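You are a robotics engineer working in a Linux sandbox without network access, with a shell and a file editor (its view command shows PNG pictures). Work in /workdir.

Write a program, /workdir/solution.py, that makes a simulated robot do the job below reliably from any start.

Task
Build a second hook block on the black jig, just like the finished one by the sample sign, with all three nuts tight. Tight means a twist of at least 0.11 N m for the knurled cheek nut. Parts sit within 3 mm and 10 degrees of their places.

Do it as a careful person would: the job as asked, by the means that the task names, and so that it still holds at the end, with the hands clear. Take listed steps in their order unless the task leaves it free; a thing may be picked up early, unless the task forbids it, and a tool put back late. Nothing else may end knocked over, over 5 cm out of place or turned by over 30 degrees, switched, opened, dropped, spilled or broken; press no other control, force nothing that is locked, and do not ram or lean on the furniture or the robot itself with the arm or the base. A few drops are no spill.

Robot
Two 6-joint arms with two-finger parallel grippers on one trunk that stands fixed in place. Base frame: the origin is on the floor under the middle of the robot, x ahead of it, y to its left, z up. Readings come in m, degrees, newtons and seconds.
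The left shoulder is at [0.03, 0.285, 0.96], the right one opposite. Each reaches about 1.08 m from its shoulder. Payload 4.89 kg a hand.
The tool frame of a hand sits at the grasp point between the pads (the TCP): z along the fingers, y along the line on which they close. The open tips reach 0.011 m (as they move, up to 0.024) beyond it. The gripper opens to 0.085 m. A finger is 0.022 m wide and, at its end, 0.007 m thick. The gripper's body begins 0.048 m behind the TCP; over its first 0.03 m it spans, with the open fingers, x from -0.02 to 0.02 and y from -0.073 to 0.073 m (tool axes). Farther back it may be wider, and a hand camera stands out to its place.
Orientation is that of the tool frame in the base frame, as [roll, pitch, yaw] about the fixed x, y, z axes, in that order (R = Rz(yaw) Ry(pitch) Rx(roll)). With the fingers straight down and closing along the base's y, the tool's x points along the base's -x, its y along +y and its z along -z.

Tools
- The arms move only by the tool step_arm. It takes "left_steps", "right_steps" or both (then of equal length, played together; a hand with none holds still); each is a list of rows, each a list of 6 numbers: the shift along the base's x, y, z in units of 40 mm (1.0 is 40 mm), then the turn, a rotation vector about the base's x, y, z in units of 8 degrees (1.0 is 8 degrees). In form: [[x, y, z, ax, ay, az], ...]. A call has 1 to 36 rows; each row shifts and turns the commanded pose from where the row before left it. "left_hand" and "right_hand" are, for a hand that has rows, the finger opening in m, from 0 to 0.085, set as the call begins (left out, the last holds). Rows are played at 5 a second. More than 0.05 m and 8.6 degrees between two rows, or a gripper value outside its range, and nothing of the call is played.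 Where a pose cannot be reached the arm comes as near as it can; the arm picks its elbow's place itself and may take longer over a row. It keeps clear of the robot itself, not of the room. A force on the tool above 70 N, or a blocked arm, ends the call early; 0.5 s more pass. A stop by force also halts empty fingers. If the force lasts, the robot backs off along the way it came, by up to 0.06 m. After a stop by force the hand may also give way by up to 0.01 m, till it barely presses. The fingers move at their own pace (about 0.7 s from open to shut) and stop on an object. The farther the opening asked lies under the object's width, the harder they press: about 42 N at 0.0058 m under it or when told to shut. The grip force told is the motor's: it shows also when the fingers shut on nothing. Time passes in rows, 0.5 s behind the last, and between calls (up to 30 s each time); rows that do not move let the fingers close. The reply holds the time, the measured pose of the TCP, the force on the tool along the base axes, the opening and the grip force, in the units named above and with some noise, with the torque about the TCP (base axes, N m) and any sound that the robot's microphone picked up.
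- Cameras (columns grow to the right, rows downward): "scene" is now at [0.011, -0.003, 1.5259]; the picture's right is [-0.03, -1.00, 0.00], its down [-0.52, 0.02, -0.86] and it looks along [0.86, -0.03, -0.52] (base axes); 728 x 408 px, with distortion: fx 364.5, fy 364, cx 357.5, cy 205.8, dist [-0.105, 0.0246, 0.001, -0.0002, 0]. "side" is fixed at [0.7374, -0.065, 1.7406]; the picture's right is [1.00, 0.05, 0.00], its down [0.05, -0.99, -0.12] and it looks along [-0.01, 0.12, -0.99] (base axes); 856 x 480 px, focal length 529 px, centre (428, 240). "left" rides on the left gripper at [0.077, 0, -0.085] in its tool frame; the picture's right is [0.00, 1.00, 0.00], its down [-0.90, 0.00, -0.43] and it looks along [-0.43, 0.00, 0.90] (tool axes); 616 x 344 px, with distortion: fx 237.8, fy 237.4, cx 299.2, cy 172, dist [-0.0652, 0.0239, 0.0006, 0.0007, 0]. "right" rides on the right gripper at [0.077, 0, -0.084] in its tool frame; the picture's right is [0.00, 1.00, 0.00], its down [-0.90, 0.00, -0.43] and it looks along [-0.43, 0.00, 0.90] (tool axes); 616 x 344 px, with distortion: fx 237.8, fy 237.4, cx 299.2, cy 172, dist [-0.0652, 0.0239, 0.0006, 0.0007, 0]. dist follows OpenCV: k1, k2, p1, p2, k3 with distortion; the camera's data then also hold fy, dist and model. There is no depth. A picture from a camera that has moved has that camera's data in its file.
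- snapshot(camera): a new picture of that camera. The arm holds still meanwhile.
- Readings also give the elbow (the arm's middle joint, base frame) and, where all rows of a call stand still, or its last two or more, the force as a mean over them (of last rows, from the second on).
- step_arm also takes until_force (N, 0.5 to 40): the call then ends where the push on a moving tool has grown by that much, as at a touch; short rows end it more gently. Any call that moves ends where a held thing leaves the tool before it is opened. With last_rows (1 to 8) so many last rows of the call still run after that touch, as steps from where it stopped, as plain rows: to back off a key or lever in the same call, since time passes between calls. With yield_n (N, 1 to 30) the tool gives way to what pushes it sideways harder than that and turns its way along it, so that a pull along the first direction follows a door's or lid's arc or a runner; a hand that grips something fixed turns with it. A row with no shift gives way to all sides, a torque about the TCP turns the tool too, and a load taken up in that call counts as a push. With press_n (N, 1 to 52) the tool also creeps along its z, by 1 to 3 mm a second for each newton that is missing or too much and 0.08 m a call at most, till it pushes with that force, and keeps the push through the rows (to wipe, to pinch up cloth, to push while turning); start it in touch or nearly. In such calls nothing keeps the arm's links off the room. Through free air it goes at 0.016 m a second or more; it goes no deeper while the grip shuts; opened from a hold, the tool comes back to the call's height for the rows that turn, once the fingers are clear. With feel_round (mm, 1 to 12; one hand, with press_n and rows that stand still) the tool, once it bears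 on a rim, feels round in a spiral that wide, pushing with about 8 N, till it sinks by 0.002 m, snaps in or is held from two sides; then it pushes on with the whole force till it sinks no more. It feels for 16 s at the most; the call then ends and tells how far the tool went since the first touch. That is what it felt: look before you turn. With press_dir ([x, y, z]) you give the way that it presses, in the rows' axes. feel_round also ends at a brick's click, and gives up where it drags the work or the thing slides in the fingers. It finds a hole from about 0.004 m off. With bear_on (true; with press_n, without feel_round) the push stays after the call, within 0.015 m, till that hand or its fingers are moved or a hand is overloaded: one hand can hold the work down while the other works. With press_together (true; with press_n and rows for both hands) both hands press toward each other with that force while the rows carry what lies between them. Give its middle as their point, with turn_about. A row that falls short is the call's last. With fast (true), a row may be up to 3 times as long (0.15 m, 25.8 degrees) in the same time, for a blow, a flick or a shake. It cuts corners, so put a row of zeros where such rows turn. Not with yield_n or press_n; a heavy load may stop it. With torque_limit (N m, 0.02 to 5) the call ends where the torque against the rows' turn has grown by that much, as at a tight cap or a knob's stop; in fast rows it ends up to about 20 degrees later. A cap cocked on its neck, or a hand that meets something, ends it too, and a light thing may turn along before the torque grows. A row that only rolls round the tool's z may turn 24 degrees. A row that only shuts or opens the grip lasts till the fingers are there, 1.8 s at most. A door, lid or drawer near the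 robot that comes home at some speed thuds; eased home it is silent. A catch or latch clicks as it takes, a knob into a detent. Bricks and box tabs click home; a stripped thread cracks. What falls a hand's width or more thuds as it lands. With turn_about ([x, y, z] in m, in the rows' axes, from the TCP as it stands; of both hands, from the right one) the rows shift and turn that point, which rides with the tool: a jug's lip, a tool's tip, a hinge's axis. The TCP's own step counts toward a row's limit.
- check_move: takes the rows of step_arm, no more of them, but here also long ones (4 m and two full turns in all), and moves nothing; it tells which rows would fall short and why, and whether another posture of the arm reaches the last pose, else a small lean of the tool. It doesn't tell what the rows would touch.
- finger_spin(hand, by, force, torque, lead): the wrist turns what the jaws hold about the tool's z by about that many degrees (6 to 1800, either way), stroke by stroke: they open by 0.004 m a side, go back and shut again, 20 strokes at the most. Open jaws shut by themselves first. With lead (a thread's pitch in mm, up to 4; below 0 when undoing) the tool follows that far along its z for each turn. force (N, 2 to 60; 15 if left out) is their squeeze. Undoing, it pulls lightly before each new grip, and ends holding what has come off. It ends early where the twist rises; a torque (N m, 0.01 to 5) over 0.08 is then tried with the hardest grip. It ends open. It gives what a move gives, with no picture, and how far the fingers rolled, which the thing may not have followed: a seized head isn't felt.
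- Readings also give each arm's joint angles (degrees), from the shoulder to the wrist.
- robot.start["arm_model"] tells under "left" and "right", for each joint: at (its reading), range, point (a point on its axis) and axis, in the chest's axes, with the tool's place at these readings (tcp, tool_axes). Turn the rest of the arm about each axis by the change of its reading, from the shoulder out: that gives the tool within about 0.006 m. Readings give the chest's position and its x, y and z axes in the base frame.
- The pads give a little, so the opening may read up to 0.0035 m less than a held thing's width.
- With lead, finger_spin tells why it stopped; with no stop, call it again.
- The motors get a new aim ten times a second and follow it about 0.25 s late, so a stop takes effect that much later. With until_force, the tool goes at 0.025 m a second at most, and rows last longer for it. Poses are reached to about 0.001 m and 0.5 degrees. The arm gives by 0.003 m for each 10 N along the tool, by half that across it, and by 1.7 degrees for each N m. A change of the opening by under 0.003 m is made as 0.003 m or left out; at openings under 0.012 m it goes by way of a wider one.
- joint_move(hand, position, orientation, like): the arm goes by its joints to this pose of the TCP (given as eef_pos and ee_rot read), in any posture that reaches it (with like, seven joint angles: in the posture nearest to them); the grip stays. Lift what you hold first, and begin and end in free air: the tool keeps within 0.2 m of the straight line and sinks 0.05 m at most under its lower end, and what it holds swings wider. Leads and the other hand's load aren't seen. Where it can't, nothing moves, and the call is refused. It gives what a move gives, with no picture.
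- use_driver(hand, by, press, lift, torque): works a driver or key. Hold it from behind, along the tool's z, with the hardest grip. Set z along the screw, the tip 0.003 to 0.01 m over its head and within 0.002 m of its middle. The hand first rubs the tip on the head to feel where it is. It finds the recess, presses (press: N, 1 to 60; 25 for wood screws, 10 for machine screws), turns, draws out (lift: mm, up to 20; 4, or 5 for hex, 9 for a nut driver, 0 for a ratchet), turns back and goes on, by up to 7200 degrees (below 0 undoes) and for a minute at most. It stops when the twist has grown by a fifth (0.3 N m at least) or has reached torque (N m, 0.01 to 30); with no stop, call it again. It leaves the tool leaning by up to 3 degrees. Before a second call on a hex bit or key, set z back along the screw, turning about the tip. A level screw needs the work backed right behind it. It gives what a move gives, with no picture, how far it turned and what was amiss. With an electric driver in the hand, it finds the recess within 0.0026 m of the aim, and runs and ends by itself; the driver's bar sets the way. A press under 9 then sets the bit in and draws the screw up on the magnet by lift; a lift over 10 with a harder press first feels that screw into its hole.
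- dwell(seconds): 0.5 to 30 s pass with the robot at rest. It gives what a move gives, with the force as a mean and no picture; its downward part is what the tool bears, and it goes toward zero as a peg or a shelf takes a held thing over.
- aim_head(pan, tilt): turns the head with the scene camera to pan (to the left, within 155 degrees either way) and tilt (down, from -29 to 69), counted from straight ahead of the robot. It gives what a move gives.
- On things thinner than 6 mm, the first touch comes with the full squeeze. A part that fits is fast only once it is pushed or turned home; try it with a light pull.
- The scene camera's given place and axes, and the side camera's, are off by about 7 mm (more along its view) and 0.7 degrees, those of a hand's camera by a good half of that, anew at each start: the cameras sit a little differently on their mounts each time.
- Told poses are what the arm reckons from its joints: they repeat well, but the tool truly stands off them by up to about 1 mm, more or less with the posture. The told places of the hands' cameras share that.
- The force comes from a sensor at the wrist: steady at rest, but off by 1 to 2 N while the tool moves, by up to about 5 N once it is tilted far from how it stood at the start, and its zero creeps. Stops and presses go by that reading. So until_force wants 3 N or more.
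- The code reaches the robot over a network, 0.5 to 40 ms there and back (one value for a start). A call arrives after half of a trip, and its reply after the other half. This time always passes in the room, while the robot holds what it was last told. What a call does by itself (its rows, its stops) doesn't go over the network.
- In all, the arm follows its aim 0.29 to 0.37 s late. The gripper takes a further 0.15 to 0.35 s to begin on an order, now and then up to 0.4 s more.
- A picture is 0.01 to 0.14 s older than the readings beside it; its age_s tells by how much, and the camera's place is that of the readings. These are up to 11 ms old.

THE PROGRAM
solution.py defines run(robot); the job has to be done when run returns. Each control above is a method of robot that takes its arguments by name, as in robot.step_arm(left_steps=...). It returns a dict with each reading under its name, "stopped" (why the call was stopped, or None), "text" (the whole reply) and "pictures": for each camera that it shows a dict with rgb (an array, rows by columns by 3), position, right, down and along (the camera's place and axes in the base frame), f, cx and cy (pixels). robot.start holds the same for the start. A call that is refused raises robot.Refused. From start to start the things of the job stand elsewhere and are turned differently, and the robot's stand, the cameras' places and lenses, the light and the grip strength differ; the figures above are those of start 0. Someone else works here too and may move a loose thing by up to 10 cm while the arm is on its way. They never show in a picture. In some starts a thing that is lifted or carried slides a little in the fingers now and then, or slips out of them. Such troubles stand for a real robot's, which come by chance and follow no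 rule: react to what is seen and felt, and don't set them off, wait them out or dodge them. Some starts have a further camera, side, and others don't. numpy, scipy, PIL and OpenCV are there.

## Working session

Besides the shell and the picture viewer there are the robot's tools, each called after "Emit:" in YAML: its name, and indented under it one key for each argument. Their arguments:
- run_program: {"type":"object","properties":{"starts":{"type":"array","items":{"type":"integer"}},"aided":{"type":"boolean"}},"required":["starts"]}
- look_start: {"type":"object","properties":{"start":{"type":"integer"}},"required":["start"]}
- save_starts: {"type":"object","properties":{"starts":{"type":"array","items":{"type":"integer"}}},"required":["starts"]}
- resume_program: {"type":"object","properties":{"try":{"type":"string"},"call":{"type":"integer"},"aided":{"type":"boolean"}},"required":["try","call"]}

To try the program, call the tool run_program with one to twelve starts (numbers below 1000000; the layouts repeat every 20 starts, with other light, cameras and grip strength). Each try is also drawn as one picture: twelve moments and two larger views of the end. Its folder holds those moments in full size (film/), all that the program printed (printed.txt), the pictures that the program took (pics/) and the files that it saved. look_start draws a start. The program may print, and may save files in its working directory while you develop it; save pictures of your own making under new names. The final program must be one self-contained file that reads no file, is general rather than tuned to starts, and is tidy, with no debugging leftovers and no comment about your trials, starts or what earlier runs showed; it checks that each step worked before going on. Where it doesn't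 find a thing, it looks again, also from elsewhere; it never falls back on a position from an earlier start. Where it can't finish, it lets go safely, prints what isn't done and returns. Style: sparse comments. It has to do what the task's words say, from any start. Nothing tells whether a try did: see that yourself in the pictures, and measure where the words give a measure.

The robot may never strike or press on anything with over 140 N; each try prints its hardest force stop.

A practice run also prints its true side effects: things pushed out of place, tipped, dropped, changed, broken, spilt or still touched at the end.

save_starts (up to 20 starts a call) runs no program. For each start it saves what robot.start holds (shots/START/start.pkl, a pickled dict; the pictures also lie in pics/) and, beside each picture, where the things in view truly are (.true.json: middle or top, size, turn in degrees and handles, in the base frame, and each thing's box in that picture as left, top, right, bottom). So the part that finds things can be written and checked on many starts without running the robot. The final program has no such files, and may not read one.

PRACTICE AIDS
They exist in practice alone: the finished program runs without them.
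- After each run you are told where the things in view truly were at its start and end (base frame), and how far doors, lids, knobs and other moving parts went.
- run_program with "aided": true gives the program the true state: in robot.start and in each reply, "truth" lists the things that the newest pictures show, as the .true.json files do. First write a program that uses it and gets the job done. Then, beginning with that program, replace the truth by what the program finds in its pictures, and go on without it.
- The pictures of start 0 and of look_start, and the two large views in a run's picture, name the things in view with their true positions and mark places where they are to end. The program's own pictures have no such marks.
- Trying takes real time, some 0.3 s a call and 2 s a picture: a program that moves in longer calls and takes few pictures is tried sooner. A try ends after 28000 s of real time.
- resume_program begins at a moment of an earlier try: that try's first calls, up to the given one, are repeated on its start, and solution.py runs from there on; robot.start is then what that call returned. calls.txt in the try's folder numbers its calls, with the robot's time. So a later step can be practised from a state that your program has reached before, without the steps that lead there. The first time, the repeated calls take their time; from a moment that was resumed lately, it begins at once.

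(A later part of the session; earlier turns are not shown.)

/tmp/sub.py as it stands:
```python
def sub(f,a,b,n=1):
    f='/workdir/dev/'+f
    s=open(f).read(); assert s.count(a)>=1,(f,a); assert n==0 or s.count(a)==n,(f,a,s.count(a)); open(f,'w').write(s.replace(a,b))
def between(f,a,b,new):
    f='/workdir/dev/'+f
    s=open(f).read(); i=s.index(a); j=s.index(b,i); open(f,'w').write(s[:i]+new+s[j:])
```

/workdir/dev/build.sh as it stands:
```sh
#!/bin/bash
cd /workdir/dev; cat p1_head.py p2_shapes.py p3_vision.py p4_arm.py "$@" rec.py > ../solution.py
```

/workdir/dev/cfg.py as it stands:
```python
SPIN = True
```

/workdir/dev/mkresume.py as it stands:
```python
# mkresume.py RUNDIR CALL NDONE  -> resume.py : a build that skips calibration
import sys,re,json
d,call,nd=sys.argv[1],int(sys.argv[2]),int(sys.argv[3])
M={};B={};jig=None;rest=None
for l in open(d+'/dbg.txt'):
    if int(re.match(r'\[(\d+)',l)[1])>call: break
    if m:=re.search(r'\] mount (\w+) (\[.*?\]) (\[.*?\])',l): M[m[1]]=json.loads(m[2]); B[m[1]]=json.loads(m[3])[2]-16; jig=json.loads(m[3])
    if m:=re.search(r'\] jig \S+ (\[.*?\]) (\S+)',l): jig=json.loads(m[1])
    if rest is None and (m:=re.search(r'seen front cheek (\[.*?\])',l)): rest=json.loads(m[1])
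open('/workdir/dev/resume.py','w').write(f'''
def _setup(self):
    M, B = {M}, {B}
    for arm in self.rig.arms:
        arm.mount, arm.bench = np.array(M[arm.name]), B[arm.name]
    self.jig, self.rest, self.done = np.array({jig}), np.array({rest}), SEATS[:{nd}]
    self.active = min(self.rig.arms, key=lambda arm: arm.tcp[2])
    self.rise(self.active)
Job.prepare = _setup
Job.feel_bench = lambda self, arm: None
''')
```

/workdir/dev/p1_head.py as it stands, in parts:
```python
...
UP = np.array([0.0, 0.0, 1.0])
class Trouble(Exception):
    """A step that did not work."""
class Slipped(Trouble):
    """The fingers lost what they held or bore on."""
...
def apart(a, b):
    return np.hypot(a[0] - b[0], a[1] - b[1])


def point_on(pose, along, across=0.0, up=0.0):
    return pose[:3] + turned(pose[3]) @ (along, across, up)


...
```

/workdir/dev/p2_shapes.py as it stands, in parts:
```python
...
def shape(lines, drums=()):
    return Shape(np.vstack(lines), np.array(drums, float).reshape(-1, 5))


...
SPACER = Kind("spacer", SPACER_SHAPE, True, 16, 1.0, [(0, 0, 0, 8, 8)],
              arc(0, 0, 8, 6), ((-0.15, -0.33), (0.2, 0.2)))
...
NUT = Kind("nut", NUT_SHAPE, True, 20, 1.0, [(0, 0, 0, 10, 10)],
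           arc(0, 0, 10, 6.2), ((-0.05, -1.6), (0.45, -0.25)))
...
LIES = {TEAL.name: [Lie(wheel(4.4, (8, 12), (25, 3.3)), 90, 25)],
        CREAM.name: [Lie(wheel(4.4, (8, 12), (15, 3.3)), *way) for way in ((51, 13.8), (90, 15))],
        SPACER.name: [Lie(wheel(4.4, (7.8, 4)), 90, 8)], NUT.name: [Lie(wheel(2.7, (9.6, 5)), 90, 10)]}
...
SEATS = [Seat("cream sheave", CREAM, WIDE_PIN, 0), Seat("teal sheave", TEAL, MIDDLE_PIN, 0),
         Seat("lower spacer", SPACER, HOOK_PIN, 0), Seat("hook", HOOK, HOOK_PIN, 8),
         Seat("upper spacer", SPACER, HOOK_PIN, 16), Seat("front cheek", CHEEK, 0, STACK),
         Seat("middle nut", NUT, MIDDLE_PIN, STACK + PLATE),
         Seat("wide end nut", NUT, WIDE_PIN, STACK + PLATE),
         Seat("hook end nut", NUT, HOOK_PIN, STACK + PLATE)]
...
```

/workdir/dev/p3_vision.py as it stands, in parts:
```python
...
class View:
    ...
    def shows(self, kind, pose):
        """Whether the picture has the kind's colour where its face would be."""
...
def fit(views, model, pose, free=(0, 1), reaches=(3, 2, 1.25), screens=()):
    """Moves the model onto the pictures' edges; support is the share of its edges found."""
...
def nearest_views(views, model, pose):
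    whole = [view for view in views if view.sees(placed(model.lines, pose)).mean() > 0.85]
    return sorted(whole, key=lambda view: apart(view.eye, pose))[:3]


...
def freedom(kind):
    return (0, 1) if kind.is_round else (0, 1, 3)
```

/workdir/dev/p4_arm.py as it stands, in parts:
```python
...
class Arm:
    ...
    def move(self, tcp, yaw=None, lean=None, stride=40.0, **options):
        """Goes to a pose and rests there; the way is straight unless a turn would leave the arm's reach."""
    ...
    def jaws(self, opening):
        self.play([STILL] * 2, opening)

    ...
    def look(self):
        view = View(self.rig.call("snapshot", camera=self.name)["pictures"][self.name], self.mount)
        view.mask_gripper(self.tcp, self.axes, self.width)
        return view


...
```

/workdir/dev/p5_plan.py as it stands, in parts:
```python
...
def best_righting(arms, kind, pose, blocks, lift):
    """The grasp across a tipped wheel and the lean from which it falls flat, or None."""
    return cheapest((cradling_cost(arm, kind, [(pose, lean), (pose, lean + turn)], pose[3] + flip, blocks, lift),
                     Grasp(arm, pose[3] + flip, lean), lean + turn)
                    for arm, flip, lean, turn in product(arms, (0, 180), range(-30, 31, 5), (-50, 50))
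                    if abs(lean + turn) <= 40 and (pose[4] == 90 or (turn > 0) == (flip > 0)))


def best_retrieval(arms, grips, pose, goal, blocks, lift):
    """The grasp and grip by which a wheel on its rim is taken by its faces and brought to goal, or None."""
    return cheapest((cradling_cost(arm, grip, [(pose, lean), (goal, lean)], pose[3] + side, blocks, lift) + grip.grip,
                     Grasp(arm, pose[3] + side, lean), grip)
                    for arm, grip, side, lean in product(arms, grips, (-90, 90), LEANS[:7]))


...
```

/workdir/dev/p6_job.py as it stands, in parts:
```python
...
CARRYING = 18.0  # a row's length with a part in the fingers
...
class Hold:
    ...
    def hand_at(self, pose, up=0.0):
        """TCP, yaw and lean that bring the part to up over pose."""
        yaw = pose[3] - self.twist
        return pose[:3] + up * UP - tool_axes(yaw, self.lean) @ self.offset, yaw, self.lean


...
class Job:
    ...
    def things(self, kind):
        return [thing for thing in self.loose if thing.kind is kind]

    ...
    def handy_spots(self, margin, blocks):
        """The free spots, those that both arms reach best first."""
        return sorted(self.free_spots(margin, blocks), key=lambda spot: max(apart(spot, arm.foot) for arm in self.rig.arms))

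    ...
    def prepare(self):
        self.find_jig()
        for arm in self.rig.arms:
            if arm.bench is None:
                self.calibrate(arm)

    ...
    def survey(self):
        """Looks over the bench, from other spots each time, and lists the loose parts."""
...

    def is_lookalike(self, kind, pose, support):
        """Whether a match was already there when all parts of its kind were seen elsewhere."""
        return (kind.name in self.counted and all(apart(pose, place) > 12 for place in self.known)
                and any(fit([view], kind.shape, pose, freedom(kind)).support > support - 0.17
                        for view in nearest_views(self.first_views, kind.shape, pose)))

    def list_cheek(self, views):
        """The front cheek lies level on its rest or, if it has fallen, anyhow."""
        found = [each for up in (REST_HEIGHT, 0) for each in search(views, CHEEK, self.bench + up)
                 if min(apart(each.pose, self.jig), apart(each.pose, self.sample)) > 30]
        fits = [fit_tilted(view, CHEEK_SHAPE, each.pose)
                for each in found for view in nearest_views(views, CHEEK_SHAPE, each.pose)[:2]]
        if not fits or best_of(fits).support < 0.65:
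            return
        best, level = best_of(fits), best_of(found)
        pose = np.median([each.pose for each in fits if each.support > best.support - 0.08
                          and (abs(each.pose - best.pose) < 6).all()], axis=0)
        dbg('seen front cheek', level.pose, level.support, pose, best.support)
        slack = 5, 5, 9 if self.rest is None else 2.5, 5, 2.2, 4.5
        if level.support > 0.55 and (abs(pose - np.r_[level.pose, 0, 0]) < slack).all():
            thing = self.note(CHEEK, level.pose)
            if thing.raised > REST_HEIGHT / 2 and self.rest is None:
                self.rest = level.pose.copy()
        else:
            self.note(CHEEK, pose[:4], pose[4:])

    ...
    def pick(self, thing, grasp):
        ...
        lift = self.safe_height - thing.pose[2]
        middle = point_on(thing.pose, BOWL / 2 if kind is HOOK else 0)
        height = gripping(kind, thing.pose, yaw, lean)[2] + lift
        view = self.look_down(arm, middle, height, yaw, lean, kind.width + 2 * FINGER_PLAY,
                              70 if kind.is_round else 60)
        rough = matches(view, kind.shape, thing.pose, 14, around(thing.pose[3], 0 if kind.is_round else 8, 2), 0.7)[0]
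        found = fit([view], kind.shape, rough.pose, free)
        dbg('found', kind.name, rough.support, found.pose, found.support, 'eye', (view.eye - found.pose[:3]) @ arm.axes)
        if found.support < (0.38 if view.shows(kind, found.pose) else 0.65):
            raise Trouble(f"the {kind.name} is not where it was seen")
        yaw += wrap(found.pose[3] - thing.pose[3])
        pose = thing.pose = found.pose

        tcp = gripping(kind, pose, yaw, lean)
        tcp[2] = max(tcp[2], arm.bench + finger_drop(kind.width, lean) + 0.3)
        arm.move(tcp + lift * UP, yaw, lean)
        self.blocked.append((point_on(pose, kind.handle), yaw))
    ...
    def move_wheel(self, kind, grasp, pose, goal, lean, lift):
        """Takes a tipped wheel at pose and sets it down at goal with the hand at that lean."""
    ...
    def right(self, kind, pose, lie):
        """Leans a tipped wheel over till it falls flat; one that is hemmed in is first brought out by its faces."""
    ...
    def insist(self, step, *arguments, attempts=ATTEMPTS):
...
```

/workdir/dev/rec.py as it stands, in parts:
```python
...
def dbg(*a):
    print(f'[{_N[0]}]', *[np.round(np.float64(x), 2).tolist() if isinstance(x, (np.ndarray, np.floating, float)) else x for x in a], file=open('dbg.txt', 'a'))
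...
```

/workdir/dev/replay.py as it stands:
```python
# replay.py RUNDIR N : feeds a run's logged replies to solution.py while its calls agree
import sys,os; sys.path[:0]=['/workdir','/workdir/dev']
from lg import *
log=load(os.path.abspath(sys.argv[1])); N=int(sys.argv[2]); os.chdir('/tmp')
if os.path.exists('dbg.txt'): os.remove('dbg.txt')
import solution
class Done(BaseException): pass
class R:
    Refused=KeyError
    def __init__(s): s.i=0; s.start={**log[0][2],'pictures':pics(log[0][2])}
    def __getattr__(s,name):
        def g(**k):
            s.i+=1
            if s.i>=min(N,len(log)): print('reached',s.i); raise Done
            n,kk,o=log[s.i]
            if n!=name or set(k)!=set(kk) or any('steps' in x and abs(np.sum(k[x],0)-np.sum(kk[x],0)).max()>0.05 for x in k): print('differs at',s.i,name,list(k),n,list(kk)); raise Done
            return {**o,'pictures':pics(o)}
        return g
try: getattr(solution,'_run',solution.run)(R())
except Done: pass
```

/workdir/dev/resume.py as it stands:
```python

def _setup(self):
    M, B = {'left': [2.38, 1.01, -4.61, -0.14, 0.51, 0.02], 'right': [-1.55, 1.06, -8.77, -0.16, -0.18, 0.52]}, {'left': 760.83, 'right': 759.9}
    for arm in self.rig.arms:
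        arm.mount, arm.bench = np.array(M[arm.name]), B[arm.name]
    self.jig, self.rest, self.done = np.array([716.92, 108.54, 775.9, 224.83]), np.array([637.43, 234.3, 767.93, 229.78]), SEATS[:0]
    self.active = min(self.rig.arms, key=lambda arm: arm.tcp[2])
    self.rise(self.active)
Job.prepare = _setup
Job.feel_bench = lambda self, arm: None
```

```bash
cd /workdir/dev; cat > /tmp/e.py <<'E'
exec(open('/tmp/sub.py').read())
sub('p6_job.py','if found.support < (0.38 if view.shows(kind, found.pose) else 0.65):','if rough.support < 0.4 or found.support < (0.38 if view.shows(kind, found.pose) else 0.65):')
between('p6_job.py','    def is_lookalike','    def list_cheek','''    def is_lookalike(self, kind, pose, support):
        """Whether a match at a new place is weak, or was there when all parts of its kind were seen elsewhere."""
        if kind.name not in self.counted or any(apart(pose, place) < 12 for place in self.known):
            return False
        before = [fit([view], kind.shape, pose, freedom(kind)).support
                  for view in nearest_views(self.first_views, kind.shape, pose)]
        return kind is SPACER and support < 0.68 or max(before, default=0) > support - 0.17

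''')
E
python3 /tmp/e.py; grep -h "seen spacer\|seen nut" ../runs/02[5-8]*/dbg.txt | awk '{k=$3; s=$NF; b=int(s*20)/20; c[k" "b]++} END{for(x in c) print x, c[x]}' | sort
```

```text
nut 0.6 4
nut 0.65 3
nut 0.7 7
nut 0.75 8
nut 0.8 39
nut 0.85 64
nut 0.9 116
nut 0.95 21
spacer 0.6 3
spacer 0.65 4
spacer 0.75 4
spacer 0.8 8
spacer 0.85 8
spacer 0.9 53
spacer 0.95 57
```

```bash
cd /workdir/dev; cat > /tmp/e.py <<'E'
exec(open('/tmp/sub.py').read())
sub('p6_job.py','return kind is SPACER and support < 0.68 or','return kind in (SPACER, NUT) and support < 0.68 or')
E
python3 /tmp/e.py; ./build.sh p5_plan.py p6_job.py cfg.py; python3 replay.py ../runs/025_start103 200; cat > exjig.py <<'E'
SPIN = False
_drops = {'lower spacer': [(24, 3)], 'middle nut': [(25, 2)], 'wide end nut': [(-25, -2)]}
_put = Job.put
def _drop(self, seat, yaw):
    if not _drops.get(seat.name):
        return _put(self, seat, yaw)
    d = _drops[seat.name].pop(0); hold = self.hold; arm = hold.arm
    goal = np.r_[(self.rest[:3] if d == 'cheek' else point_on(self.jig, *d)), yaw]
    goal[2] = self.safe_height
    arm.move(*hold.hand_at(goal), stride=CARRYING)
    if d == 'cheek': arm.move(arm.tcp - 35 * UP, stride=10)
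    arm.jaws(arm.width + 9)
    dbg('DROPPED', seat.name, d, goal); arm.jaws(70); arm.look()
    raise Slipped('test drop')
Job.put = _drop
Job.insist.__kwdefaults__['attempts'] = 5
E
./build.sh p5_plan.py p6_job.py exjig.py
```

```text
reached 200
```

Emit:
run_program:
  starts: [4,6,13,18]
  aided: true

```text
start 4: the program ran to its end; ended at 766 s after 434 calls; force stops 0; side effects: none; picture: runs/029_start4/film.png
truly, at the start (base frame, m): small cream sheave middle [0.646, 0.134, 0.772], turned -58.0 degrees; large teal sheave middle [0.811, 0.083, 0.772], turned 150.0 degrees; hook spacer middle [0.769, 0.009, 0.764], turned 123.0 degrees; red hook middle [0.841, 0.189, 0.764], turned -101.0 degrees; hook spacer middle [0.866, 0.132, 0.764], turned 5.0 degrees; front cheek middle [0.63, 0.028, 0.77], turned -134.0 degrees; knurled cheek nut middle [0.542, -0.06, 0.765], turned -112.0 degrees; knurled cheek nut middle [0.437, -0.082, 0.765], turned 133.0 degrees; knurled cheek nut middle [0.393, -0.208, 0.765], turned -141.0 degrees; sample sign middle [0.545, -0.269, 0.773], turned -135.0 degrees; kitchen scale tare button middle [0.526, -0.37, 0.779], slid to -0.0 (shut 0.0, open 0.002); broken mainspring middle [0.639, -0.254, 0.764], turned -135.0 degrees; finished hook block middle [0.492, -0.222, 0.779], turned -135.0 degrees; kitchen scale middle [0.626, -0.392, 0.769], turned -135.0 degrees; zero button middle [0.746, -0.244, 0.783], slid to -0.0 (shut 0.0, open 0.003); hand tachometer middle [0.763, -0.233, 0.772], turned 33.0 degrees
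truly, at the end (base frame, m): small cream sheave middle [0.715, -0.034, 0.788], turned -33.0 degrees; large teal sheave middle [0.683, -0.067, 0.788], turned 166.0 degrees; hook spacer middle [0.816, -0.064, 0.768], turned 43.0 degrees; red hook middle [0.631, -0.121, 0.787], turned -134.0 degrees; hook spacer middle [0.646, -0.106, 0.78], turned -28.0 degrees; front cheek middle [0.63, 0.028, 0.77], turned -134.0 degrees; knurled cheek nut middle [0.542, -0.06, 0.765], turned -112.0 degrees; knurled cheek nut middle [0.437, -0.082, 0.765], turned 133.0 degrees; knurled cheek nut middle [0.393, -0.208, 0.765], turned -141.0 degrees; kitchen scale tare button middle [0.526, -0.37, 0.779], slid to -0.0 (shut 0.0, open 0.002); sample sign middle [0.545, -0.269, 0.773], turned -135.0 degrees; finished hook block middle [0.492, -0.222, 0.779], turned -135.0 degrees; kitchen scale middle [0.626, -0.392, 0.769], turned -135.0 degrees; broken mainspring middle [0.639, -0.254, 0.764], turned -135.0 degrees; zero button middle [0.746, -0.244, 0.783], slid to -0.0 (shut 0.0, open 0.003); hand tachometer middle [0.763, -0.233, 0.772], turned 33.0 degrees
truly, parts that move: kitchen scale tare button slides from 0 (shut) to 2 (open) mm: -0 at the start, -0 to -0 on the way, -0 at the end; zero button slides from 0 (shut) to 3 (open) mm: -0 at the start, -0 to -0 on the way, -0 at the end; tachometer spindle turns from 0 (shut) to 360 (open) degrees: -0 at the start, -0 to -0 on the way, -0 at the end; tachometer pointer turns from 0 (shut) to 270 (open) degrees: 0 at the start, 0 to 0 on the way, 0 at the end; smooth black clockwork motor winding square turns from 0 (shut) to -360 (open) degrees: 0 at the start, 0 to 0 on the way, 0 at the end
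[56] the cream sheave has been moved
[135] test drop
[269] something is in the hand's way
[322] the spacer is not gripped well
[376] the spacer is not gripped well
[378] a part slipped from the fingers
[431] the spacer is not gripped well
Not finished: the spacer is not gripped well; upper spacer not fitted; front cheek not fitted; middle nut not fitted; wide end nut not fitted; hook end nut not fitted
cpu 121.0

start 6: the program ran to its end; ended at 972 s after 551 calls; force stops 0; side effects: none; picture: runs/029_start6/film.png
truly, at the start (base frame, m): small cream sheave middle [0.877, 0.018, 0.772], turned -78.0 degrees; large teal sheave middle [0.901, 0.103, 0.772], turned -102.0 degrees; hook spacer middle [0.633, -0.228, 0.764], turned -106.0 degrees; red hook middle [0.775, 0.104, 0.764], turned 60.0 degrees; hook spacer middle [0.853, 0.149, 0.764], turned 142.0 degrees; front cheek middle [0.66, 0.017, 0.77], turned -124.0 degrees; knurled cheek nut middle [0.628, -0.101, 0.765], turned -114.0 degrees; knurled cheek nut middle [0.531, -0.16, 0.765], turned -141.0 degrees; knurled cheek nut middle [0.459, -0.146, 0.765], turned 5.0 degrees; kitchen scale middle [0.661, -0.428, 0.769], turned -135.0 degrees; cheek rest middle [0.658, 0.014, 0.764], turned -124.0 degrees; kitchen scale tare button middle [0.561, -0.406, 0.779], slid to -0.0 (shut 0.0, open 0.002); broken mainspring middle [0.674, -0.29, 0.764], turned -135.0 degrees; zero button middle [0.782, -0.28, 0.783], slid to -0.0 (shut 0.0, open 0.003); sample sign middle [0.58, -0.304, 0.773], turned -135.0 degrees; hand tachometer middle [0.798, -0.269, 0.772], turned 33.0 degrees
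truly, at the end (base frame, m): small cream sheave middle [0.75, -0.071, 0.788], turned -62.0 degrees; large teal sheave middle [0.718, -0.103, 0.788], turned -88.0 degrees; hook spacer middle [0.68, -0.141, 0.78], turned -30.0 degrees; red hook middle [0.665, -0.156, 0.787], turned -135.0 degrees; hook spacer middle [0.68, -0.141, 0.796], turned -174.0 degrees; front cheek middle [0.717, -0.104, 0.801], turned -135.0 degrees; knurled cheek nut middle [0.75, -0.07, 0.812], turned -107.0 degrees; knurled cheek nut middle [0.68, -0.141, 0.812], turned -141.0 degrees; knurled cheek nut middle [0.718, -0.103, 0.812], turned 3.0 degrees; kitchen scale tare button middle [0.561, -0.406, 0.779], slid to -0.0 (shut 0.0, open 0.002); finished hook block middle [0.528, -0.257, 0.779], turned -135.0 degrees; sample sign middle [0.58, -0.304, 0.773], turned -135.0 degrees; kitchen scale middle [0.661, -0.428, 0.769], turned -135.0 degrees; broken mainspring middle [0.674, -0.29, 0.764], turned -135.0 degrees; zero button middle [0.782, -0.28, 0.783], slid to -0.0 (shut 0.0, open 0.003)
truly, parts that move: kitchen scale tare button slides from 0 (shut) to 2 (open) mm: -0 at the start, -0 to -0 on the way, -0 at the end; zero button slides from 0 (shut) to 3 (open) mm: -0 at the start, -0 to -0 on the way, -0 at the end; tachometer spindle turns from 0 (shut) to 360 (open) degrees: -0 at the start, -0 to -0 on the way, -0 at the end; tachometer pointer turns from 0 (shut) to 270 (open) degrees: 0 at the start, 0 to 0 on the way, 0 at the end
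[97] the spacer has been moved
[135] test drop
[210] the lower spacer does not go onto its pin
[302] the lower spacer does not go onto its pin
[430] test drop
[487] test drop
The hook block is built and its three nuts are tight.
cpu 108.8

start 13: the program ran to its end; ended at 752 s after 454 calls; force stops 0; side effects: none; picture: runs/029_start13/film.png
truly, at the start (base frame, m): small cream sheave middle [0.853, 0.217, 0.772], turned -10.0 degrees; large teal sheave middle [0.807, 0.295, 0.772], turned -26.0 degrees; hook spacer middle [0.715, 0.191, 0.764], turned -117.0 degrees; red hook middle [0.67, 0.4, 0.764], turned -44.0 degrees; hook spacer middle [0.755, 0.159, 0.764], turned 13.0 degrees; front cheek middle [0.743, 0.048, 0.77], turned -93.0 degrees; knurled cheek nut middle [0.684, 0.118, 0.765], turned -36.0 degrees; knurled cheek nut middle [0.751, -0.05, 0.765], turned 12.0 degrees; knurled cheek nut middle [0.689, -0.175, 0.765], turned 96.0 degrees; finished hook block middle [0.805, -0.159, 0.779], turned -90.0 degrees; pinned back cheek middle [0.83, 0.084, 0.793], turned -90.0 degrees; iron assembly jig middle [0.83, 0.084, 0.769], turned -90.0 degrees; cheek rest middle [0.743, 0.044, 0.764], turned -93.0 degrees
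truly, at the end (base frame, m): small cream sheave middle [0.831, 0.132, 0.788], turned -41.0 degrees; large teal sheave middle [0.831, 0.086, 0.788], turned -76.0 degrees; hook spacer middle [0.831, 0.032, 0.78], turned 167.0 degrees; red hook middle [0.831, 0.011, 0.787], turned -89.0 degrees; hook spacer middle [0.83, 0.032, 0.796], turned -61.0 degrees; front cheek middle [0.83, 0.084, 0.801], turned -90.0 degrees; knurled cheek nut middle [0.83, 0.086, 0.812], turned -7.0 degrees; knurled cheek nut middle [0.831, 0.132, 0.813], turned 64.0 degrees; knurled cheek nut middle [0.83, 0.032, 0.812], turned 95.0 degrees
truly, parts that move: zero button slides from 0 (shut) to 3 (open) mm: -0 at the start, -0 to -0 on the way, -0 at the end; tachometer spindle turns from 0 (shut) to 360 (open) degrees: -0 at the start, -0 to -0 on the way, -0 at the end; tachometer pointer turns from 0 (shut) to 270 (open) degrees: 0 at the start, 0 to 0 on the way, 0 at the end; kitchen scale tare button slides from 0 (shut) to 2 (open) mm: -0 at the start, -0 to -0 on the way, -0 at the end; smooth black clockwork motor winding square turns from 0 (shut) to -360 (open) degrees: 0 at the start, 0 to 0 on the way, 0 at the end; electric motor reversing lever turns from 0 (shut) to 28 (open) degrees: 0 at the start, 0 to 0 on the way, 0 at the end; smooth black clockwork motor drive shaft turns from 0 (shut) to 360 (open) degrees: 0 at the start, 0 to 0 on the way, 0 at the end
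[105] test drop
[157] a part slipped from the fingers
[254] test drop
[287] the nut has slid in the fingers
[343] a part slipped from the fingers
[380] test drop
The hook block is built and its three nuts are tight.
cpu 90.8

start 18: the program ran to its end; ended at 623 s after 353 calls; force stops 0; side effects: none; picture: runs/029_start18/film.png
truly, at the start (base frame, m): small cream sheave middle [0.863, 0.02, 0.772], turned -155.0 degrees; large teal sheave middle [0.996, 0.045, 0.772], turned 122.0 degrees; hook spacer middle [0.923, 0.055, 0.764], turned -116.0 degrees; red hook middle [0.808, 0.085, 0.764], turned 111.0 degrees; hook spacer middle [0.874, -0.039, 0.764], turned -87.0 degrees; front cheek middle [0.711, -0.028, 0.77], turned -125.0 degrees; knurled cheek nut middle [0.638, -0.016, 0.765], turned -13.0 degrees; knurled cheek nut middle [0.58, -0.115, 0.765], turned -86.0 degrees; knurled cheek nut middle [0.573, -0.17, 0.765], turned -92.0 degrees; finished hook block middle [0.598, -0.257, 0.779], turned -135.0 degrees; cheek rest middle [0.709, -0.031, 0.764], turned -125.0 degrees; sample sign middle [0.651, -0.304, 0.773], turned -135.0 degrees; kitchen scale tare button middle [0.632, -0.406, 0.779], slid to -0.0 (shut 0.0, open 0.002); broken mainspring middle [0.745, -0.29, 0.764], turned -135.0 degrees; pinned back cheek middle [0.788, -0.103, 0.793], turned -135.0 degrees; iron assembly jig middle [0.788, -0.103, 0.769], turned -135.0 degrees
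truly, at the end (base frame, m): small cream sheave middle [0.822, -0.068, 0.788], turned -169.0 degrees; large teal sheave middle [0.789, -0.101, 0.788], turned 152.0 degrees; hook spacer middle [0.751, -0.139, 0.796], turned -56.0 degrees; red hook middle [0.736, -0.154, 0.787], turned -135.0 degrees; hook spacer middle [0.751, -0.139, 0.78], turned 17.0 degrees; front cheek middle [0.788, -0.102, 0.801], turned -135.0 degrees; knurled cheek nut middle [0.751, -0.139, 0.812], turned -13.0 degrees; knurled cheek nut middle [0.789, -0.101, 0.812], turned -87.0 degrees; knurled cheek nut middle [0.822, -0.068, 0.812], turned -103.0 degrees; kitchen scale tare button middle [0.632, -0.406, 0.779], slid to -0.0 (shut 0.0, open 0.002); finished hook block middle [0.598, -0.257, 0.779], turned -135.0 degrees; sample sign middle [0.651, -0.304, 0.773], turned -135.0 degrees; kitchen scale middle [0.732, -0.428, 0.769], turned -135.0 degrees; broken mainspring middle [0.745, -0.29, 0.764], turned -135.0 degrees
truly, parts that move: kitchen scale tare button slides from 0 (shut) to 2 (open) mm: -0 at the start, -0 to -0 on the way, -0 at the end; zero button slides from 0 (shut) to 3 (open) mm: -0 at the start, -0 to -0 on the way, -0 at the end; tachometer spindle turns from 0 (shut) to 360 (open) degrees: -0 at the start, -0 to -0 on the way, -0 at the end; tachometer pointer turns from 0 (shut) to 270 (open) degrees: 0 at the start, 0 to 0 on the way, 0 at the end; smooth black clockwork motor winding square turns from 0 (shut) to -360 (open) degrees: 0 at the start, 0 to 0 on the way, 0 at the end
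[122] test drop
[235] test drop
[288] test drop
The hook block is built and its three nuts are tight.
cpu 65.9
```

```bash
cd /workdir; awk -F'[][]' '$2>=130' runs/029_start4/dbg.txt | grep -v "tipped?\|seen \|^\[[0-9]*\] over\|jig " | cut -c1-170 | head -80
```

```text
[130] gripped 15.9 27.7 top [-1.19, -0.4, 24.75] held [-1.87, 0.03, 24.75] 0.0 0.75
[133] DROPPED lower spacer (24, 3) [666.29, -86.58, 821.93, 0.0]
[135] !!! TROUBLE test drop [665.6, -87.2, 847.1] 70.3
[155] === plan lower spacer 6.73 left (np.float64(165.0), 0) -30.0
[157] found spacer 0.93 [865.59, 132.53, 759.93, 0.0] 0.94 eye [32.56, 5.36, -174.24]
[160] close [-0.43, -0.49, -0.0] 0.71
[161] touch 760.07 759.93
[164] gripped 15.9 25.6 top [-0.45, 0.19, 25.47] held [-1.11, 0.1, 25.47] 0.0 0.73
[167] held 15.9 [0.67, -0.43, -0.0] 0.0 0.7
[170] firm from 14.6 [1.1, -1.1, 1.6]
[171] sunk 14.5 [-0.69, 0.24, -14.5] [1.1, -0.7, 1.7]
[175] firm from 14.6 [0.7, -0.7, 1.4]
[176] sunk 14.6 [0.72, 0.1, -14.6] [0.5, -0.3, 2.4]
[180] firm from 14.6 [1.1, 0.1, 1.2]
[181] sunk 14.5 [-1.04, 0.17, -14.5] [1.1, -0.1, 1.9]
[185] firm from 14.4 [0.8, -0.9, 1.0]
[186] sunk 14.5 [-0.34, 0.74, -14.5] [0.8, -0.8, 1.1]
[190] firm from 14.6 [0.6, 0.1, 1.2]
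[191] sunk 14.6 [-0.34, -0.96, -14.6] [0.6, -0.4, 1.9]
[196] firm from 15.1 [1.1, -3.3, 0.7]
[197] sunk 15.0 [1.78, 0.24, -15.0] [0.7, -3.1, 1.1]
[202] firm from 9.6 [0.2, 2.6, 0.2]
[203] sunk -0.1 [-2.71, -0.33, 0.12] [-1.3, 3.7, 6.8]
[207] seated? lower spacer 0 [1.61, -1.55, 0.0, 0.0] 0.52 True
[207] === plan hook 3.91 left (np.float64(238.51517591601913), 0) -33.63
[209] found hook 0.79 [844.47, 209.67, 759.93, 258.65] 0.75 eye [31.83, -2.57, -175.7]
[213] close [0.16, -0.37, -0.0] 0.53
[214] touch 759.72 759.93
[217] gripped 18.1 28.0 top [-0.27, 0.57, 25.17] held [-0.43, -0.19, 25.17] -0.46 0.49
[220] held 18.1 [0.31, 0.48, 0.0] 0.67 0.61
[223] sunk -0.0 [0.18, 0.28, 0.01] [1.0, -0.4, 1.3]
[226] seated? hook 0 [-0.49, 0.09, 0.0, -0.99] 0.62 True
[260] candidate [811.14, 98.4, 767.93, 141.86, 90.0, 0.0] 0.26 0.5
[260] candidate [835.05, 80.2, 767.93, 128.44, 90.0, 0.0] 0.2 0.5
[260] candidate [807.78, 94.89, 767.93, 145.19, 90.0, 0.0] 0.29 0.5
[260] candidate [833.04, 182.48, 767.93, 140.39, 90.0, 0.0] 0.23 0.5
[260] candidate [840.91, 205.2, 767.93, 137.41, 90.0, 0.0] 0.22 0.5
[260] candidate [813.24, 57.4, 767.93, 119.24, 90.0, 0.0] 0.27 0.49
[260] candidate [820.53, -64.93, 767.93, 127.04, 90.0, 0.0] 0.5 0.48
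[260] candidate [870.95, 125.22, 767.93, 128.59, 90.0, 0.0] 0.21 0.48
[260] candidate [764.82, 20.93, 767.93, 47.88, 90.0, 0.0] 0.2 0.47
[260] candidate [790.92, 58.99, 767.93, 133.33, 90.0, 0.0] 0.28 0.46
[260] candidate [643.6, 122.54, 767.93, 127.24, 90.0, 0.0] 0.25 0.43
[260] candidate [829.33, 110.38, 767.93, 121.44, 90.0, 0.0] 0.2 0.37
[260] candidate [621.44, 161.04, 767.93, 138.27, 90.0, 0.0] 0.44 0.32
[260] candidate [841.6, 173.68, 767.93, 126.67, 90.0, 0.0] 0.18 0.26
[260] candidate [969.96, 82.3, 767.93, 148.85, 90.0, 0.0] 0.32 0.24
[267] close look [820.53, -64.93, 767.93, 127.04, 90.0, 0.0]
[267] === right spacer [822.68, -66.16, 768.25, 129.11, 90.0, 0.0]
[267] tipped right 129.11 -20 30 16 -3.2 [822.68, -66.16, 768.25, 129.11, 90.0, 0.0]
[269] !!! TROUBLE something is in the hand's way [827.4, -72.0, 794.0] 30.0
[307] candidate [810.03, 97.64, 768.25, 145.53, 90.0, 0.0] 0.23 0.5
[307] candidate [807.1, 93.5, 768.25, 136.14, 90.0, 0.0] 0.28 0.5
[307] candidate [826.78, 169.81, 768.25, 139.84, 90.0, 0.0] 0.21 0.5
[307] candidate [828.59, 193.39, 768.25, 136.5, 90.0, 0.0] 0.2 0.5
[307] candidate [832.98, 76.97, 768.25, 110.7, 90.0, 0.0] 0.21 0.49
[307] candidate [805.39, 51.96, 768.25, 130.19, 90.0, 0.0] 0.27 0.49
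[307] candidate [819.85, -65.94, 768.25, 124.52, 90.0, 0.0] 0.48 0.48
[307] candidate [866.57, 120.95, 768.25, 134.32, 90.0, 0.0] 0.23 0.47
[307] candidate [763.35, 21.25, 768.25, 44.78, 90.0, 0.0] 0.21 0.47
[307] candidate [777.13, 70.69, 768.25, 146.7, 90.0, 0.0] 0.23 0.47
[307] candidate [638.25, 145.51, 768.25, 135.78, 90.0, 0.0] 0.31 0.43
[307] candidate [621.95, 160.27, 768.25, 137.62, 90.0, 0.0] 0.42 0.32
[307] candidate [835.44, 80.71, 768.25, 128.91, 90.0, 0.0] 0.21 0.3
[307] candidate [809.03, 97.1, 768.25, 144.57, 90.0, 0.0] 0.28 0.28
[307] candidate [839.49, 188.03, 768.25, 126.26, 90.0, 0.0] 0.23 0.25
[313] close look [819.85, -65.94, 768.25, 124.52, 90.0, 0.0]
[313] === right spacer [822.72, -66.38, 768.25, 129.84, 90.0, 0.0]
[313] tipped right 129.84 -20 30 16 -3.2 [822.72, -66.38, 768.25, 129.84, 90.0, 0.0]
[321] cradled 8.5 9.63 [-0.45, -0.78, 8.73]
[322] !!! TROUBLE the spacer is not gripped well [826.9, -72.7, 796.8] 8.5
[361] candidate [806.91, 94.2, 768.25, 144.56, 90.0, 0.0] 0.26 0.5
[361] candidate [807.58, 94.23, 768.25, 137.51, 90.0, 0.0] 0.31 0.5
[361] candidate [835.04, 80.46, 768.25, 129.55, 90.0, 0.0] 0.21 0.5
[361] candidate [832.68, 191.65, 768.25, 127.49, 90.0, 0.0] 0.22 0.5
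[361] candidate [828.42, 193.13, 768.25, 136.78, 90.0, 0.0] 0.19 0.5
[361] candidate [806.82, 51.13, 768.25, 116.04, 90.0, 0.0] 0.27 0.49
[361] candidate [817.43, -66.25, 768.25, 145.64, 90.0, 0.0] 0.5 0.49
[361] candidate [866.02, 143.1, 768.25, 104.45, 90.0, 0.0] 0.23 0.47
[361] candidate [764.76, 21.11, 768.25, 49.6, 90.0, 0.0] 0.21 0.47
```

```bash
cd /workdir; awk -F'[][]' '$2>=130 && $2<335' runs/029_start6/dbg.txt | grep -v "tipped?\|seen nut\|seen front\|^\[[0-9]*\] over" | cut -c1-190 | head -70
```

```text
[130] gripped 16.0 44.1 top [0.46, -0.45, 24.72] held [-0.64, -0.58, 24.72] 0.0 0.61
[133] DROPPED lower spacer (24, 3) [701.86, -123.65, 822.18, 0.0]
[135] !!! TROUBLE test drop [702.7, -123.7, 846.6] 70.4
[138] jig 0.64 [717.12, -104.74, 776.18, 224.69] 0.64
[155] seen hook [765.04, 84.86, 760.18, 60.26] 0.84
[155] seen spacer [853.82, 148.39, 760.18, 0.0] 0.95
[155] === plan lower spacer 8.44 left (np.float64(165.0), 0) -30.0
[157] found spacer 0.91 [852.96, 148.14, 759.93, 0.0] 0.88 eye [14.98, 0.7, -172.93]
[160] close [-0.78, 0.34, 0.0] 0.8
[161] touch 759.69 759.93
[164] gripped 16.0 33.5 top [-0.28, 0.03, 24.57] held [-0.98, 0.15, 24.57] 0.0 0.79
[167] held 16.0 [0.09, 0.04, -0.0] 0.0 0.75
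[167] jig 0.74 [716.83, -104.22, 775.93, 224.97] 0.76
[170] firm from 17.0 [-1.0, 0.1, 0.8]
[171] sunk 16.9 [-0.56, 0.31, -16.9] [-0.5, -0.3, 1.1]
[174] firm from 17.0 [-0.6, -0.1, 1.3]
[175] sunk 16.9 [0.58, -0.04, -16.9] [-0.8, 0.0, 1.6]
[178] firm from 16.9 [-0.6, 0.0, 0.7]
[179] sunk 16.8 [-0.63, 0.52, -16.8] [-0.1, -0.2, 1.1]
[182] firm from 17.1 [-0.4, -0.6, 0.5]
[183] sunk 17.0 [-0.13, 1.02, -17.0] [-0.4, -0.2, 1.0]
[188] firm from 16.7 [0.4, 0.4, 0.5]
[189] sunk 16.6 [0.09, -0.11, -16.6] [0.3, -0.1, 1.3]
[192] firm from 16.9 [1.3, -0.2, 1.0]
[193] sunk 16.7 [1.28, -0.32, -16.71] [0.3, 0.2, 1.6]
[197] firm from 17.5 [-1.5, 1.9, 0.2]
[198] sunk 17.3 [-1.1, -0.26, -17.31] [-2.5, 3.2, 2.0]
[202] firm from 16.9 [-0.9, -0.7, 1.2]
[203] sunk 16.8 [0.93, 1.02, -16.8] [-0.5, -0.3, 1.7]
[208] firm from 16.8 [0.7, 2.9, 0.2]
[209] sunk 16.6 [0.72, -0.54, -16.6] [0.0, 3.6, 1.7]
[210] !!! TROUBLE the lower spacer does not go onto its pin [678.6, -140.6, 817.3] 16.0
[220] jig 0.64 [716.46, -105.06, 776.18, 224.47] 0.66
[237] seen hook [764.62, 85.67, 760.18, 60.64] 0.82
[237] seen spacer [853.07, 147.65, 760.18, 0.0] 0.81
[240] seated? lower spacer 0 [-0.02, 0.9, 0.0, 0.0] 0.26 True
[242] seated? lower spacer 60 [0.49, -0.06, 0.0, 0.0] 0.3 False
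[244] seated? lower spacer -60 [-0.1, 0.21, 0.0, 0.0] 0.32 False
[244] === plan lower spacer 8.51 left (np.float64(165.0), 0) -30.0
[247] found spacer 0.92 [852.82, 147.68, 759.93, 0.0] 0.86 eye [13.1, 0.6, -172.66]
[251] close [-0.65, 0.2, -0.0] 0.78
[252] touch 759.82 759.93
[255] gripped 16.0 29.6 top [-0.06, -0.23, 24.37] held [-0.88, 0.06, 24.36] 0.0 0.8
[258] held 16.0 [0.72, 0.53, 0.0] 0.0 0.81
[258] jig 0.73 [716.44, -104.35, 775.93, 224.69] 0.73
[262] firm from 17.2 [-0.2, 0.2, 1.1]
[263] sunk 17.1 [0.07, 0.28, -17.1] [-0.1, 0.0, 1.4]
[266] firm from 17.0 [-0.1, -0.8, 0.5]
[267] sunk 16.9 [0.78, 0.21, -16.9] [-0.2, 0.0, 1.0]
[271] firm from 17.0 [-0.4, -0.6, 0.6]
[272] sunk 16.9 [-1.2, 0.35, -16.9] [-0.6, -0.6, 1.1]
[275] firm from 16.8 [-1.0, -0.6, 1.1]
[276] sunk 16.7 [-0.35, 1.76, -16.7] [-0.5, -0.2, 1.9]
[279] firm from 16.7 [0.6, 0.0, 0.9]
[280] sunk 16.6 [0.21, -0.5, -16.6] [-0.4, 0.5, 1.9]
[284] firm from 17.3 [2.5, -2.1, 1.2]
[285] sunk 15.8 [1.27, -0.43, -15.81] [1.4, -0.8, 0.4]
[290] firm from 10.8 [-1.7, 2.6, 0.2]
[291] sunk 7.8 [-1.81, 0.09, -7.81] [-0.8, 0.2, 1.0]
[295] firm from 8.2 [0.5, -3.0, 0.5]
[296] sunk 8.0 [0.09, 1.18, -8.0] [-0.3, -0.5, 1.1]
[300] firm from 7.8 [3.1, -0.7, 0.6]
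[301] sunk 7.8 [0.46, -0.5, -7.81] [3.3, -0.8, 0.8]
[302] !!! TROUBLE the lower spacer does not go onto its pin [678.7, -141.2, 809.4] 16.0
[312] jig 0.63 [715.91, -105.44, 776.18, 224.19] 0.68
[329] seen hook [764.37, 84.94, 760.18, 60.09] 0.84
[329] seen spacer [853.2, 147.61, 760.18, 0.0] 0.82
[329] seen spacer [686.4, -127.5, 776.18, 0.0] 0.92
[329] === plan lower spacer 12.02 right (np.float64(225.0), 0) -30.0
[332] found spacer 0.98 [685.82, -127.68, 776.18, 0.0] 0.94 eye [2.26, 1.23, -148.5]
```

```bash
cd /workdir; python3 dev/lg.py runs/029_start4 1.0 2 - 262:323 2>&1 | tail -3
```

```text
(no output)
```

View /workdir/view/m.png

```text
read_image /workdir/view/m.png failed: ret.returncode=1, ret.stderr=b'convert: the picture is 1232x4472 pixels; each side may be at most 4096\n'
```

```bash
cd /workdir; python3 dev/lg.py runs/029_start4 1.0 2 - 262:271 320:323 2>&1 | tail -3; python3 -c "
from PIL import Image; print(Image.open('view/m.png').size)"
```

```text
(1232, 1032)
```

View /workdir/view/m.png

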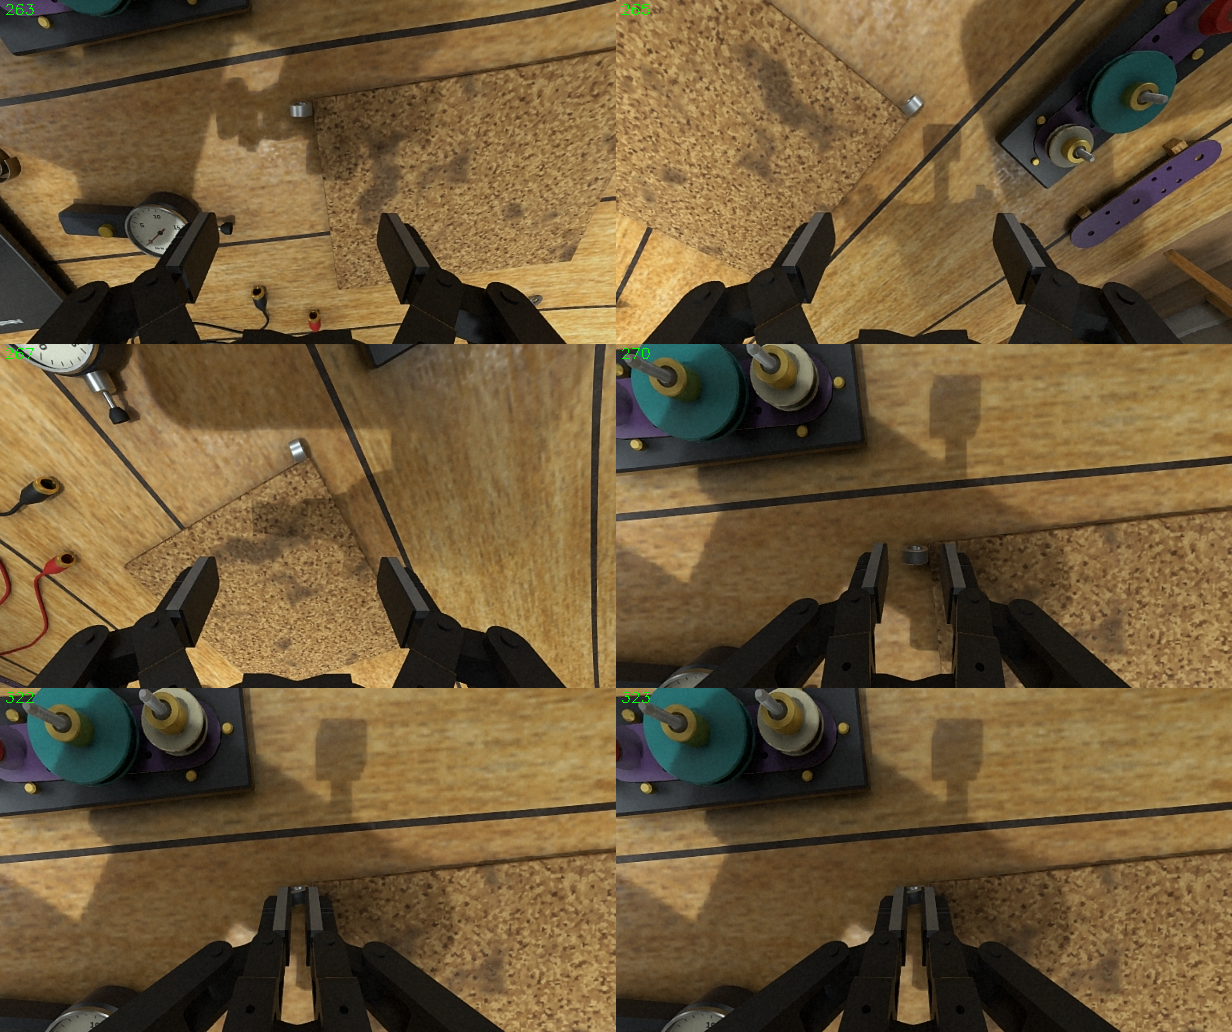

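```bash
cd /workdir; grep "jig \|mount" runs/029_start4/dbg.txt | cut -c1-150 | head -20; python3 dev/lg.py runs/029_start4 1.0 2 - 166:168 205:208 2>&1 | tail -3
```

```text
[3] find_jig [680.5, -69.3, 775.0, 224.0] 0.56 [681.55, -71.77, 769.0, 225.0] 0.64
[13] seen mount left [2.81, 1.18, -2.59, -0.16, -0.0, 0.14] [681.4, -67.44, 775.13, 224.77]
[24] seen mount right [-0.02, -0.74, -5.53, -0.4, 0.35, -0.57] [682.42, -68.46, 776.23, 225.44]
[44] mount left [2.8, 1.74, -3.29, -0.1, -0.0, 0.17] [681.4, -67.45, 775.93, 224.74] at [562.49, -104.75, 760.23, 0.0]
[49] mount right [-0.03, -0.74, -5.55, -0.4, 0.35, -0.57] [682.42, -68.46, 776.25, 225.44] at [745.12, 52.23, 759.93, 0.0]
[61] jig 0.74 [682.57, -68.63, 776.25, 225.4] 0.78
[90] jig 0.62 [681.26, -67.28, 775.93, 224.72] 0.79
[110] jig 0.61 [681.24, -67.57, 775.93, 224.69] 0.75
[138] jig 0.68 [682.89, -68.6, 776.25, 225.55] 0.77
[167] jig 0.69 [681.78, -67.62, 775.93, 224.88] 0.61
[220] jig 0.45 [682.21, -68.02, 775.93, 226.21] 0.67
[273] jig 0.65 [682.71, -69.23, 776.25, 226.47] 0.76
[327] jig 0.64 [682.58, -69.0, 776.25, 226.4] 0.71
[382] jig 0.64 [682.61, -68.98, 776.25, 226.54] 0.7
```

View /workdir/view/m.png

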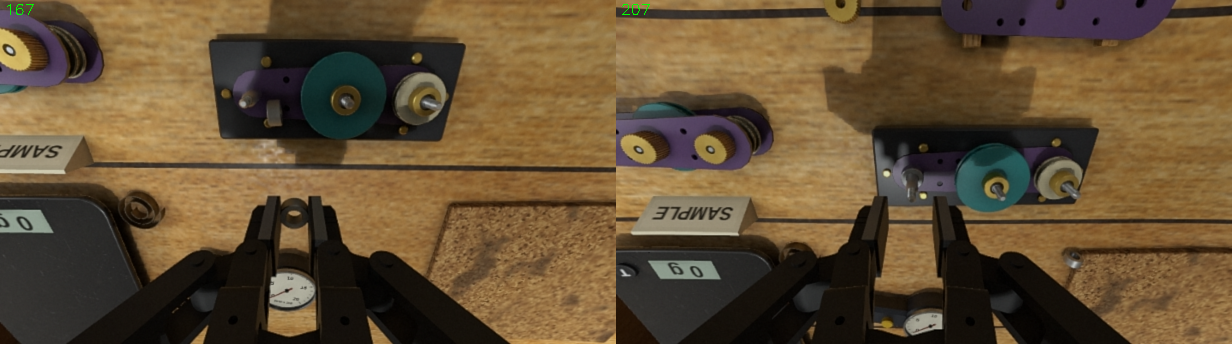

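```bash
cd /workdir/dev; cat > /tmp/e.py <<'E'
exec(open('/tmp/sub.py').read())
between('p6_job.py','    def right(self','    def check_hold','''    def right(self, kind, pose, lie):
        """Leans a tipped wheel over till it falls flat; one that is hemmed in is first brought out by its faces."""
        dbg('=== right', kind.name, pose)
        hindered = sum(apart(pose, place) < 5 for place in self.tried) % 2
        self.tried.append(pose[:2].copy())
        arms, blocks, lift = self.rig.arms, self.blocks(), self.safe_height - self.bench
        across = kind._replace(grip=-kind.width / 5)
        way = best_righting(arms, across, pose, blocks, lift)
        if (hindered or not way) and lie.tilt == 90:
            goal = np.r_[self.handy_spots(40, blocks)[0][:2], pose[2:]]
            depths = [kind.width / 4] + [across.grip] * (not hindered)
            grips = [kind._replace(width=2 * lie.shape.drums[0, 4], grip=depth) for depth in depths]
            if retrieval := best_retrieval(arms, grips, pose, goal, blocks, lift):
                grasp, faces = retrieval
                self.move_wheel(faces, grasp, pose, goal, grasp.lean, lift)
                pose, way = goal, best_righting(arms, across, goal, blocks, lift)
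        if not way:
            raise Trouble(f"the {kind.name} is out of reach")
        self.move_wheel(across, way[0], pose, pose, way[1], 10)

''')
E
python3 /tmp/e.py; python3 mkresume.py ../runs/029_start4 260 4; cat > /tmp/h.py <<'E'
SPIN=False
def _build(self):
    self.prepare(); self.survey()
    pose=np.array([822.68, -66.16, 768.25, 129.11, 90.0, 0.0]); self.tried.append(pose[:2].copy())
    self.right(SPACER,pose,LIES['spacer'][0]); self.survey(); print(len(self.things(SPACER)))
    self.insist(self.complete, SEATS[4], attempts=2)
Job.build=_build
E
./build.sh p5_plan.py p6_job.py resume.py /tmp/h.py; sed -n 258,262p ../runs/029_start4/calls.txt | cut -c1-100
```

```text
258 472.6 s snapshot
259 474.2 s step_arm
260 474.3 s snapshot
261 480.0 s step_arm
262 483.9 s step_arm
```

Emit:
resume_program:
  try: "029_start4"
  call: 260
  aided: true

```text
start 4: the program ran to its end; ended at 623 s after 78 calls; force stops 0; side effects: none; picture: runs/030_start4/film.png
truly, at the start (base frame, m): small cream sheave middle [0.646, 0.134, 0.772], turned -58.0 degrees; large teal sheave middle [0.811, 0.083, 0.772], turned 150.0 degrees; hook spacer middle [0.769, 0.009, 0.764], turned 123.0 degrees; red hook middle [0.841, 0.189, 0.764], turned -101.0 degrees; hook spacer middle [0.866, 0.132, 0.764], turned 5.0 degrees; front cheek middle [0.63, 0.028, 0.77], turned -134.0 degrees; knurled cheek nut middle [0.542, -0.06, 0.765], turned -112.0 degrees; knurled cheek nut middle [0.437, -0.082, 0.765], turned 133.0 degrees; knurled cheek nut middle [0.393, -0.208, 0.765], turned -141.0 degrees; sample sign middle [0.545, -0.269, 0.773], turned -135.0 degrees; kitchen scale tare button middle [0.526, -0.37, 0.779], slid to -0.0 (shut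 0.0, open 0.002); broken mainspring middle [0.639, -0.254, 0.764], turned -135.0 degrees; finished hook block middle [0.492, -0.222, 0.779], turned -135.0 degrees; kitchen scale middle [0.626, -0.392, 0.769], turned -135.0 degrees; zero button middle [0.746, -0.244, 0.783], slid to -0.0 (shut 0.0, open 0.003); hand tachometer middle [0.763, -0.233, 0.772], turned 33.0 degrees
truly, at the end (base frame, m): small cream sheave middle [0.715, -0.034, 0.788], turned -32.0 degrees; large teal sheave middle [0.683, -0.067, 0.788], turned 167.0 degrees; hook spacer middle [0.646, -0.106, 0.797], turned -57.0 degrees; red hook middle [0.632, -0.121, 0.787], turned -134.0 degrees; hook spacer middle [0.646, -0.106, 0.78], turned -27.0 degrees; front cheek middle [0.63, 0.028, 0.77], turned -134.0 degrees; knurled cheek nut middle [0.542, -0.06, 0.765], turned -112.0 degrees; knurled cheek nut middle [0.437, -0.082, 0.765], turned 133.0 degrees; knurled cheek nut middle [0.393, -0.208, 0.765], turned -141.0 degrees; kitchen scale tare button middle [0.526, -0.37, 0.779], slid to -0.0 (shut 0.0, open 0.002); sample sign middle [0.545, -0.269, 0.773], turned -135.0 degrees; finished hook block middle [0.492, -0.222, 0.779], turned -135.0 degrees; kitchen scale middle [0.626, -0.392, 0.769], turned -135.0 degrees; broken mainspring middle [0.639, -0.254, 0.764], turned -135.0 degrees; zero button middle [0.746, -0.244, 0.783], slid to -0.0 (shut 0.0, open 0.003); hand tachometer middle [0.763, -0.233, 0.772], turned 33.0 degrees
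truly, parts that move: kitchen scale tare button slides from 0 (shut) to 2 (open) mm: -0 at the start, -0 to -0 on the way, -0 at the end; zero button slides from 0 (shut) to 3 (open) mm: -0 at the start, -0 to -0 on the way, -0 at the end; tachometer spindle turns from 0 (shut) to 360 (open) degrees: -0 at the start, -0 to -0 on the way, -0 at the end; tachometer pointer turns from 0 (shut) to 270 (open) degrees: 0 at the start, 0 to 0 on the way, 0 at the end
1
The hook block is built and its three nuts are tight.
cpu 27.7
```

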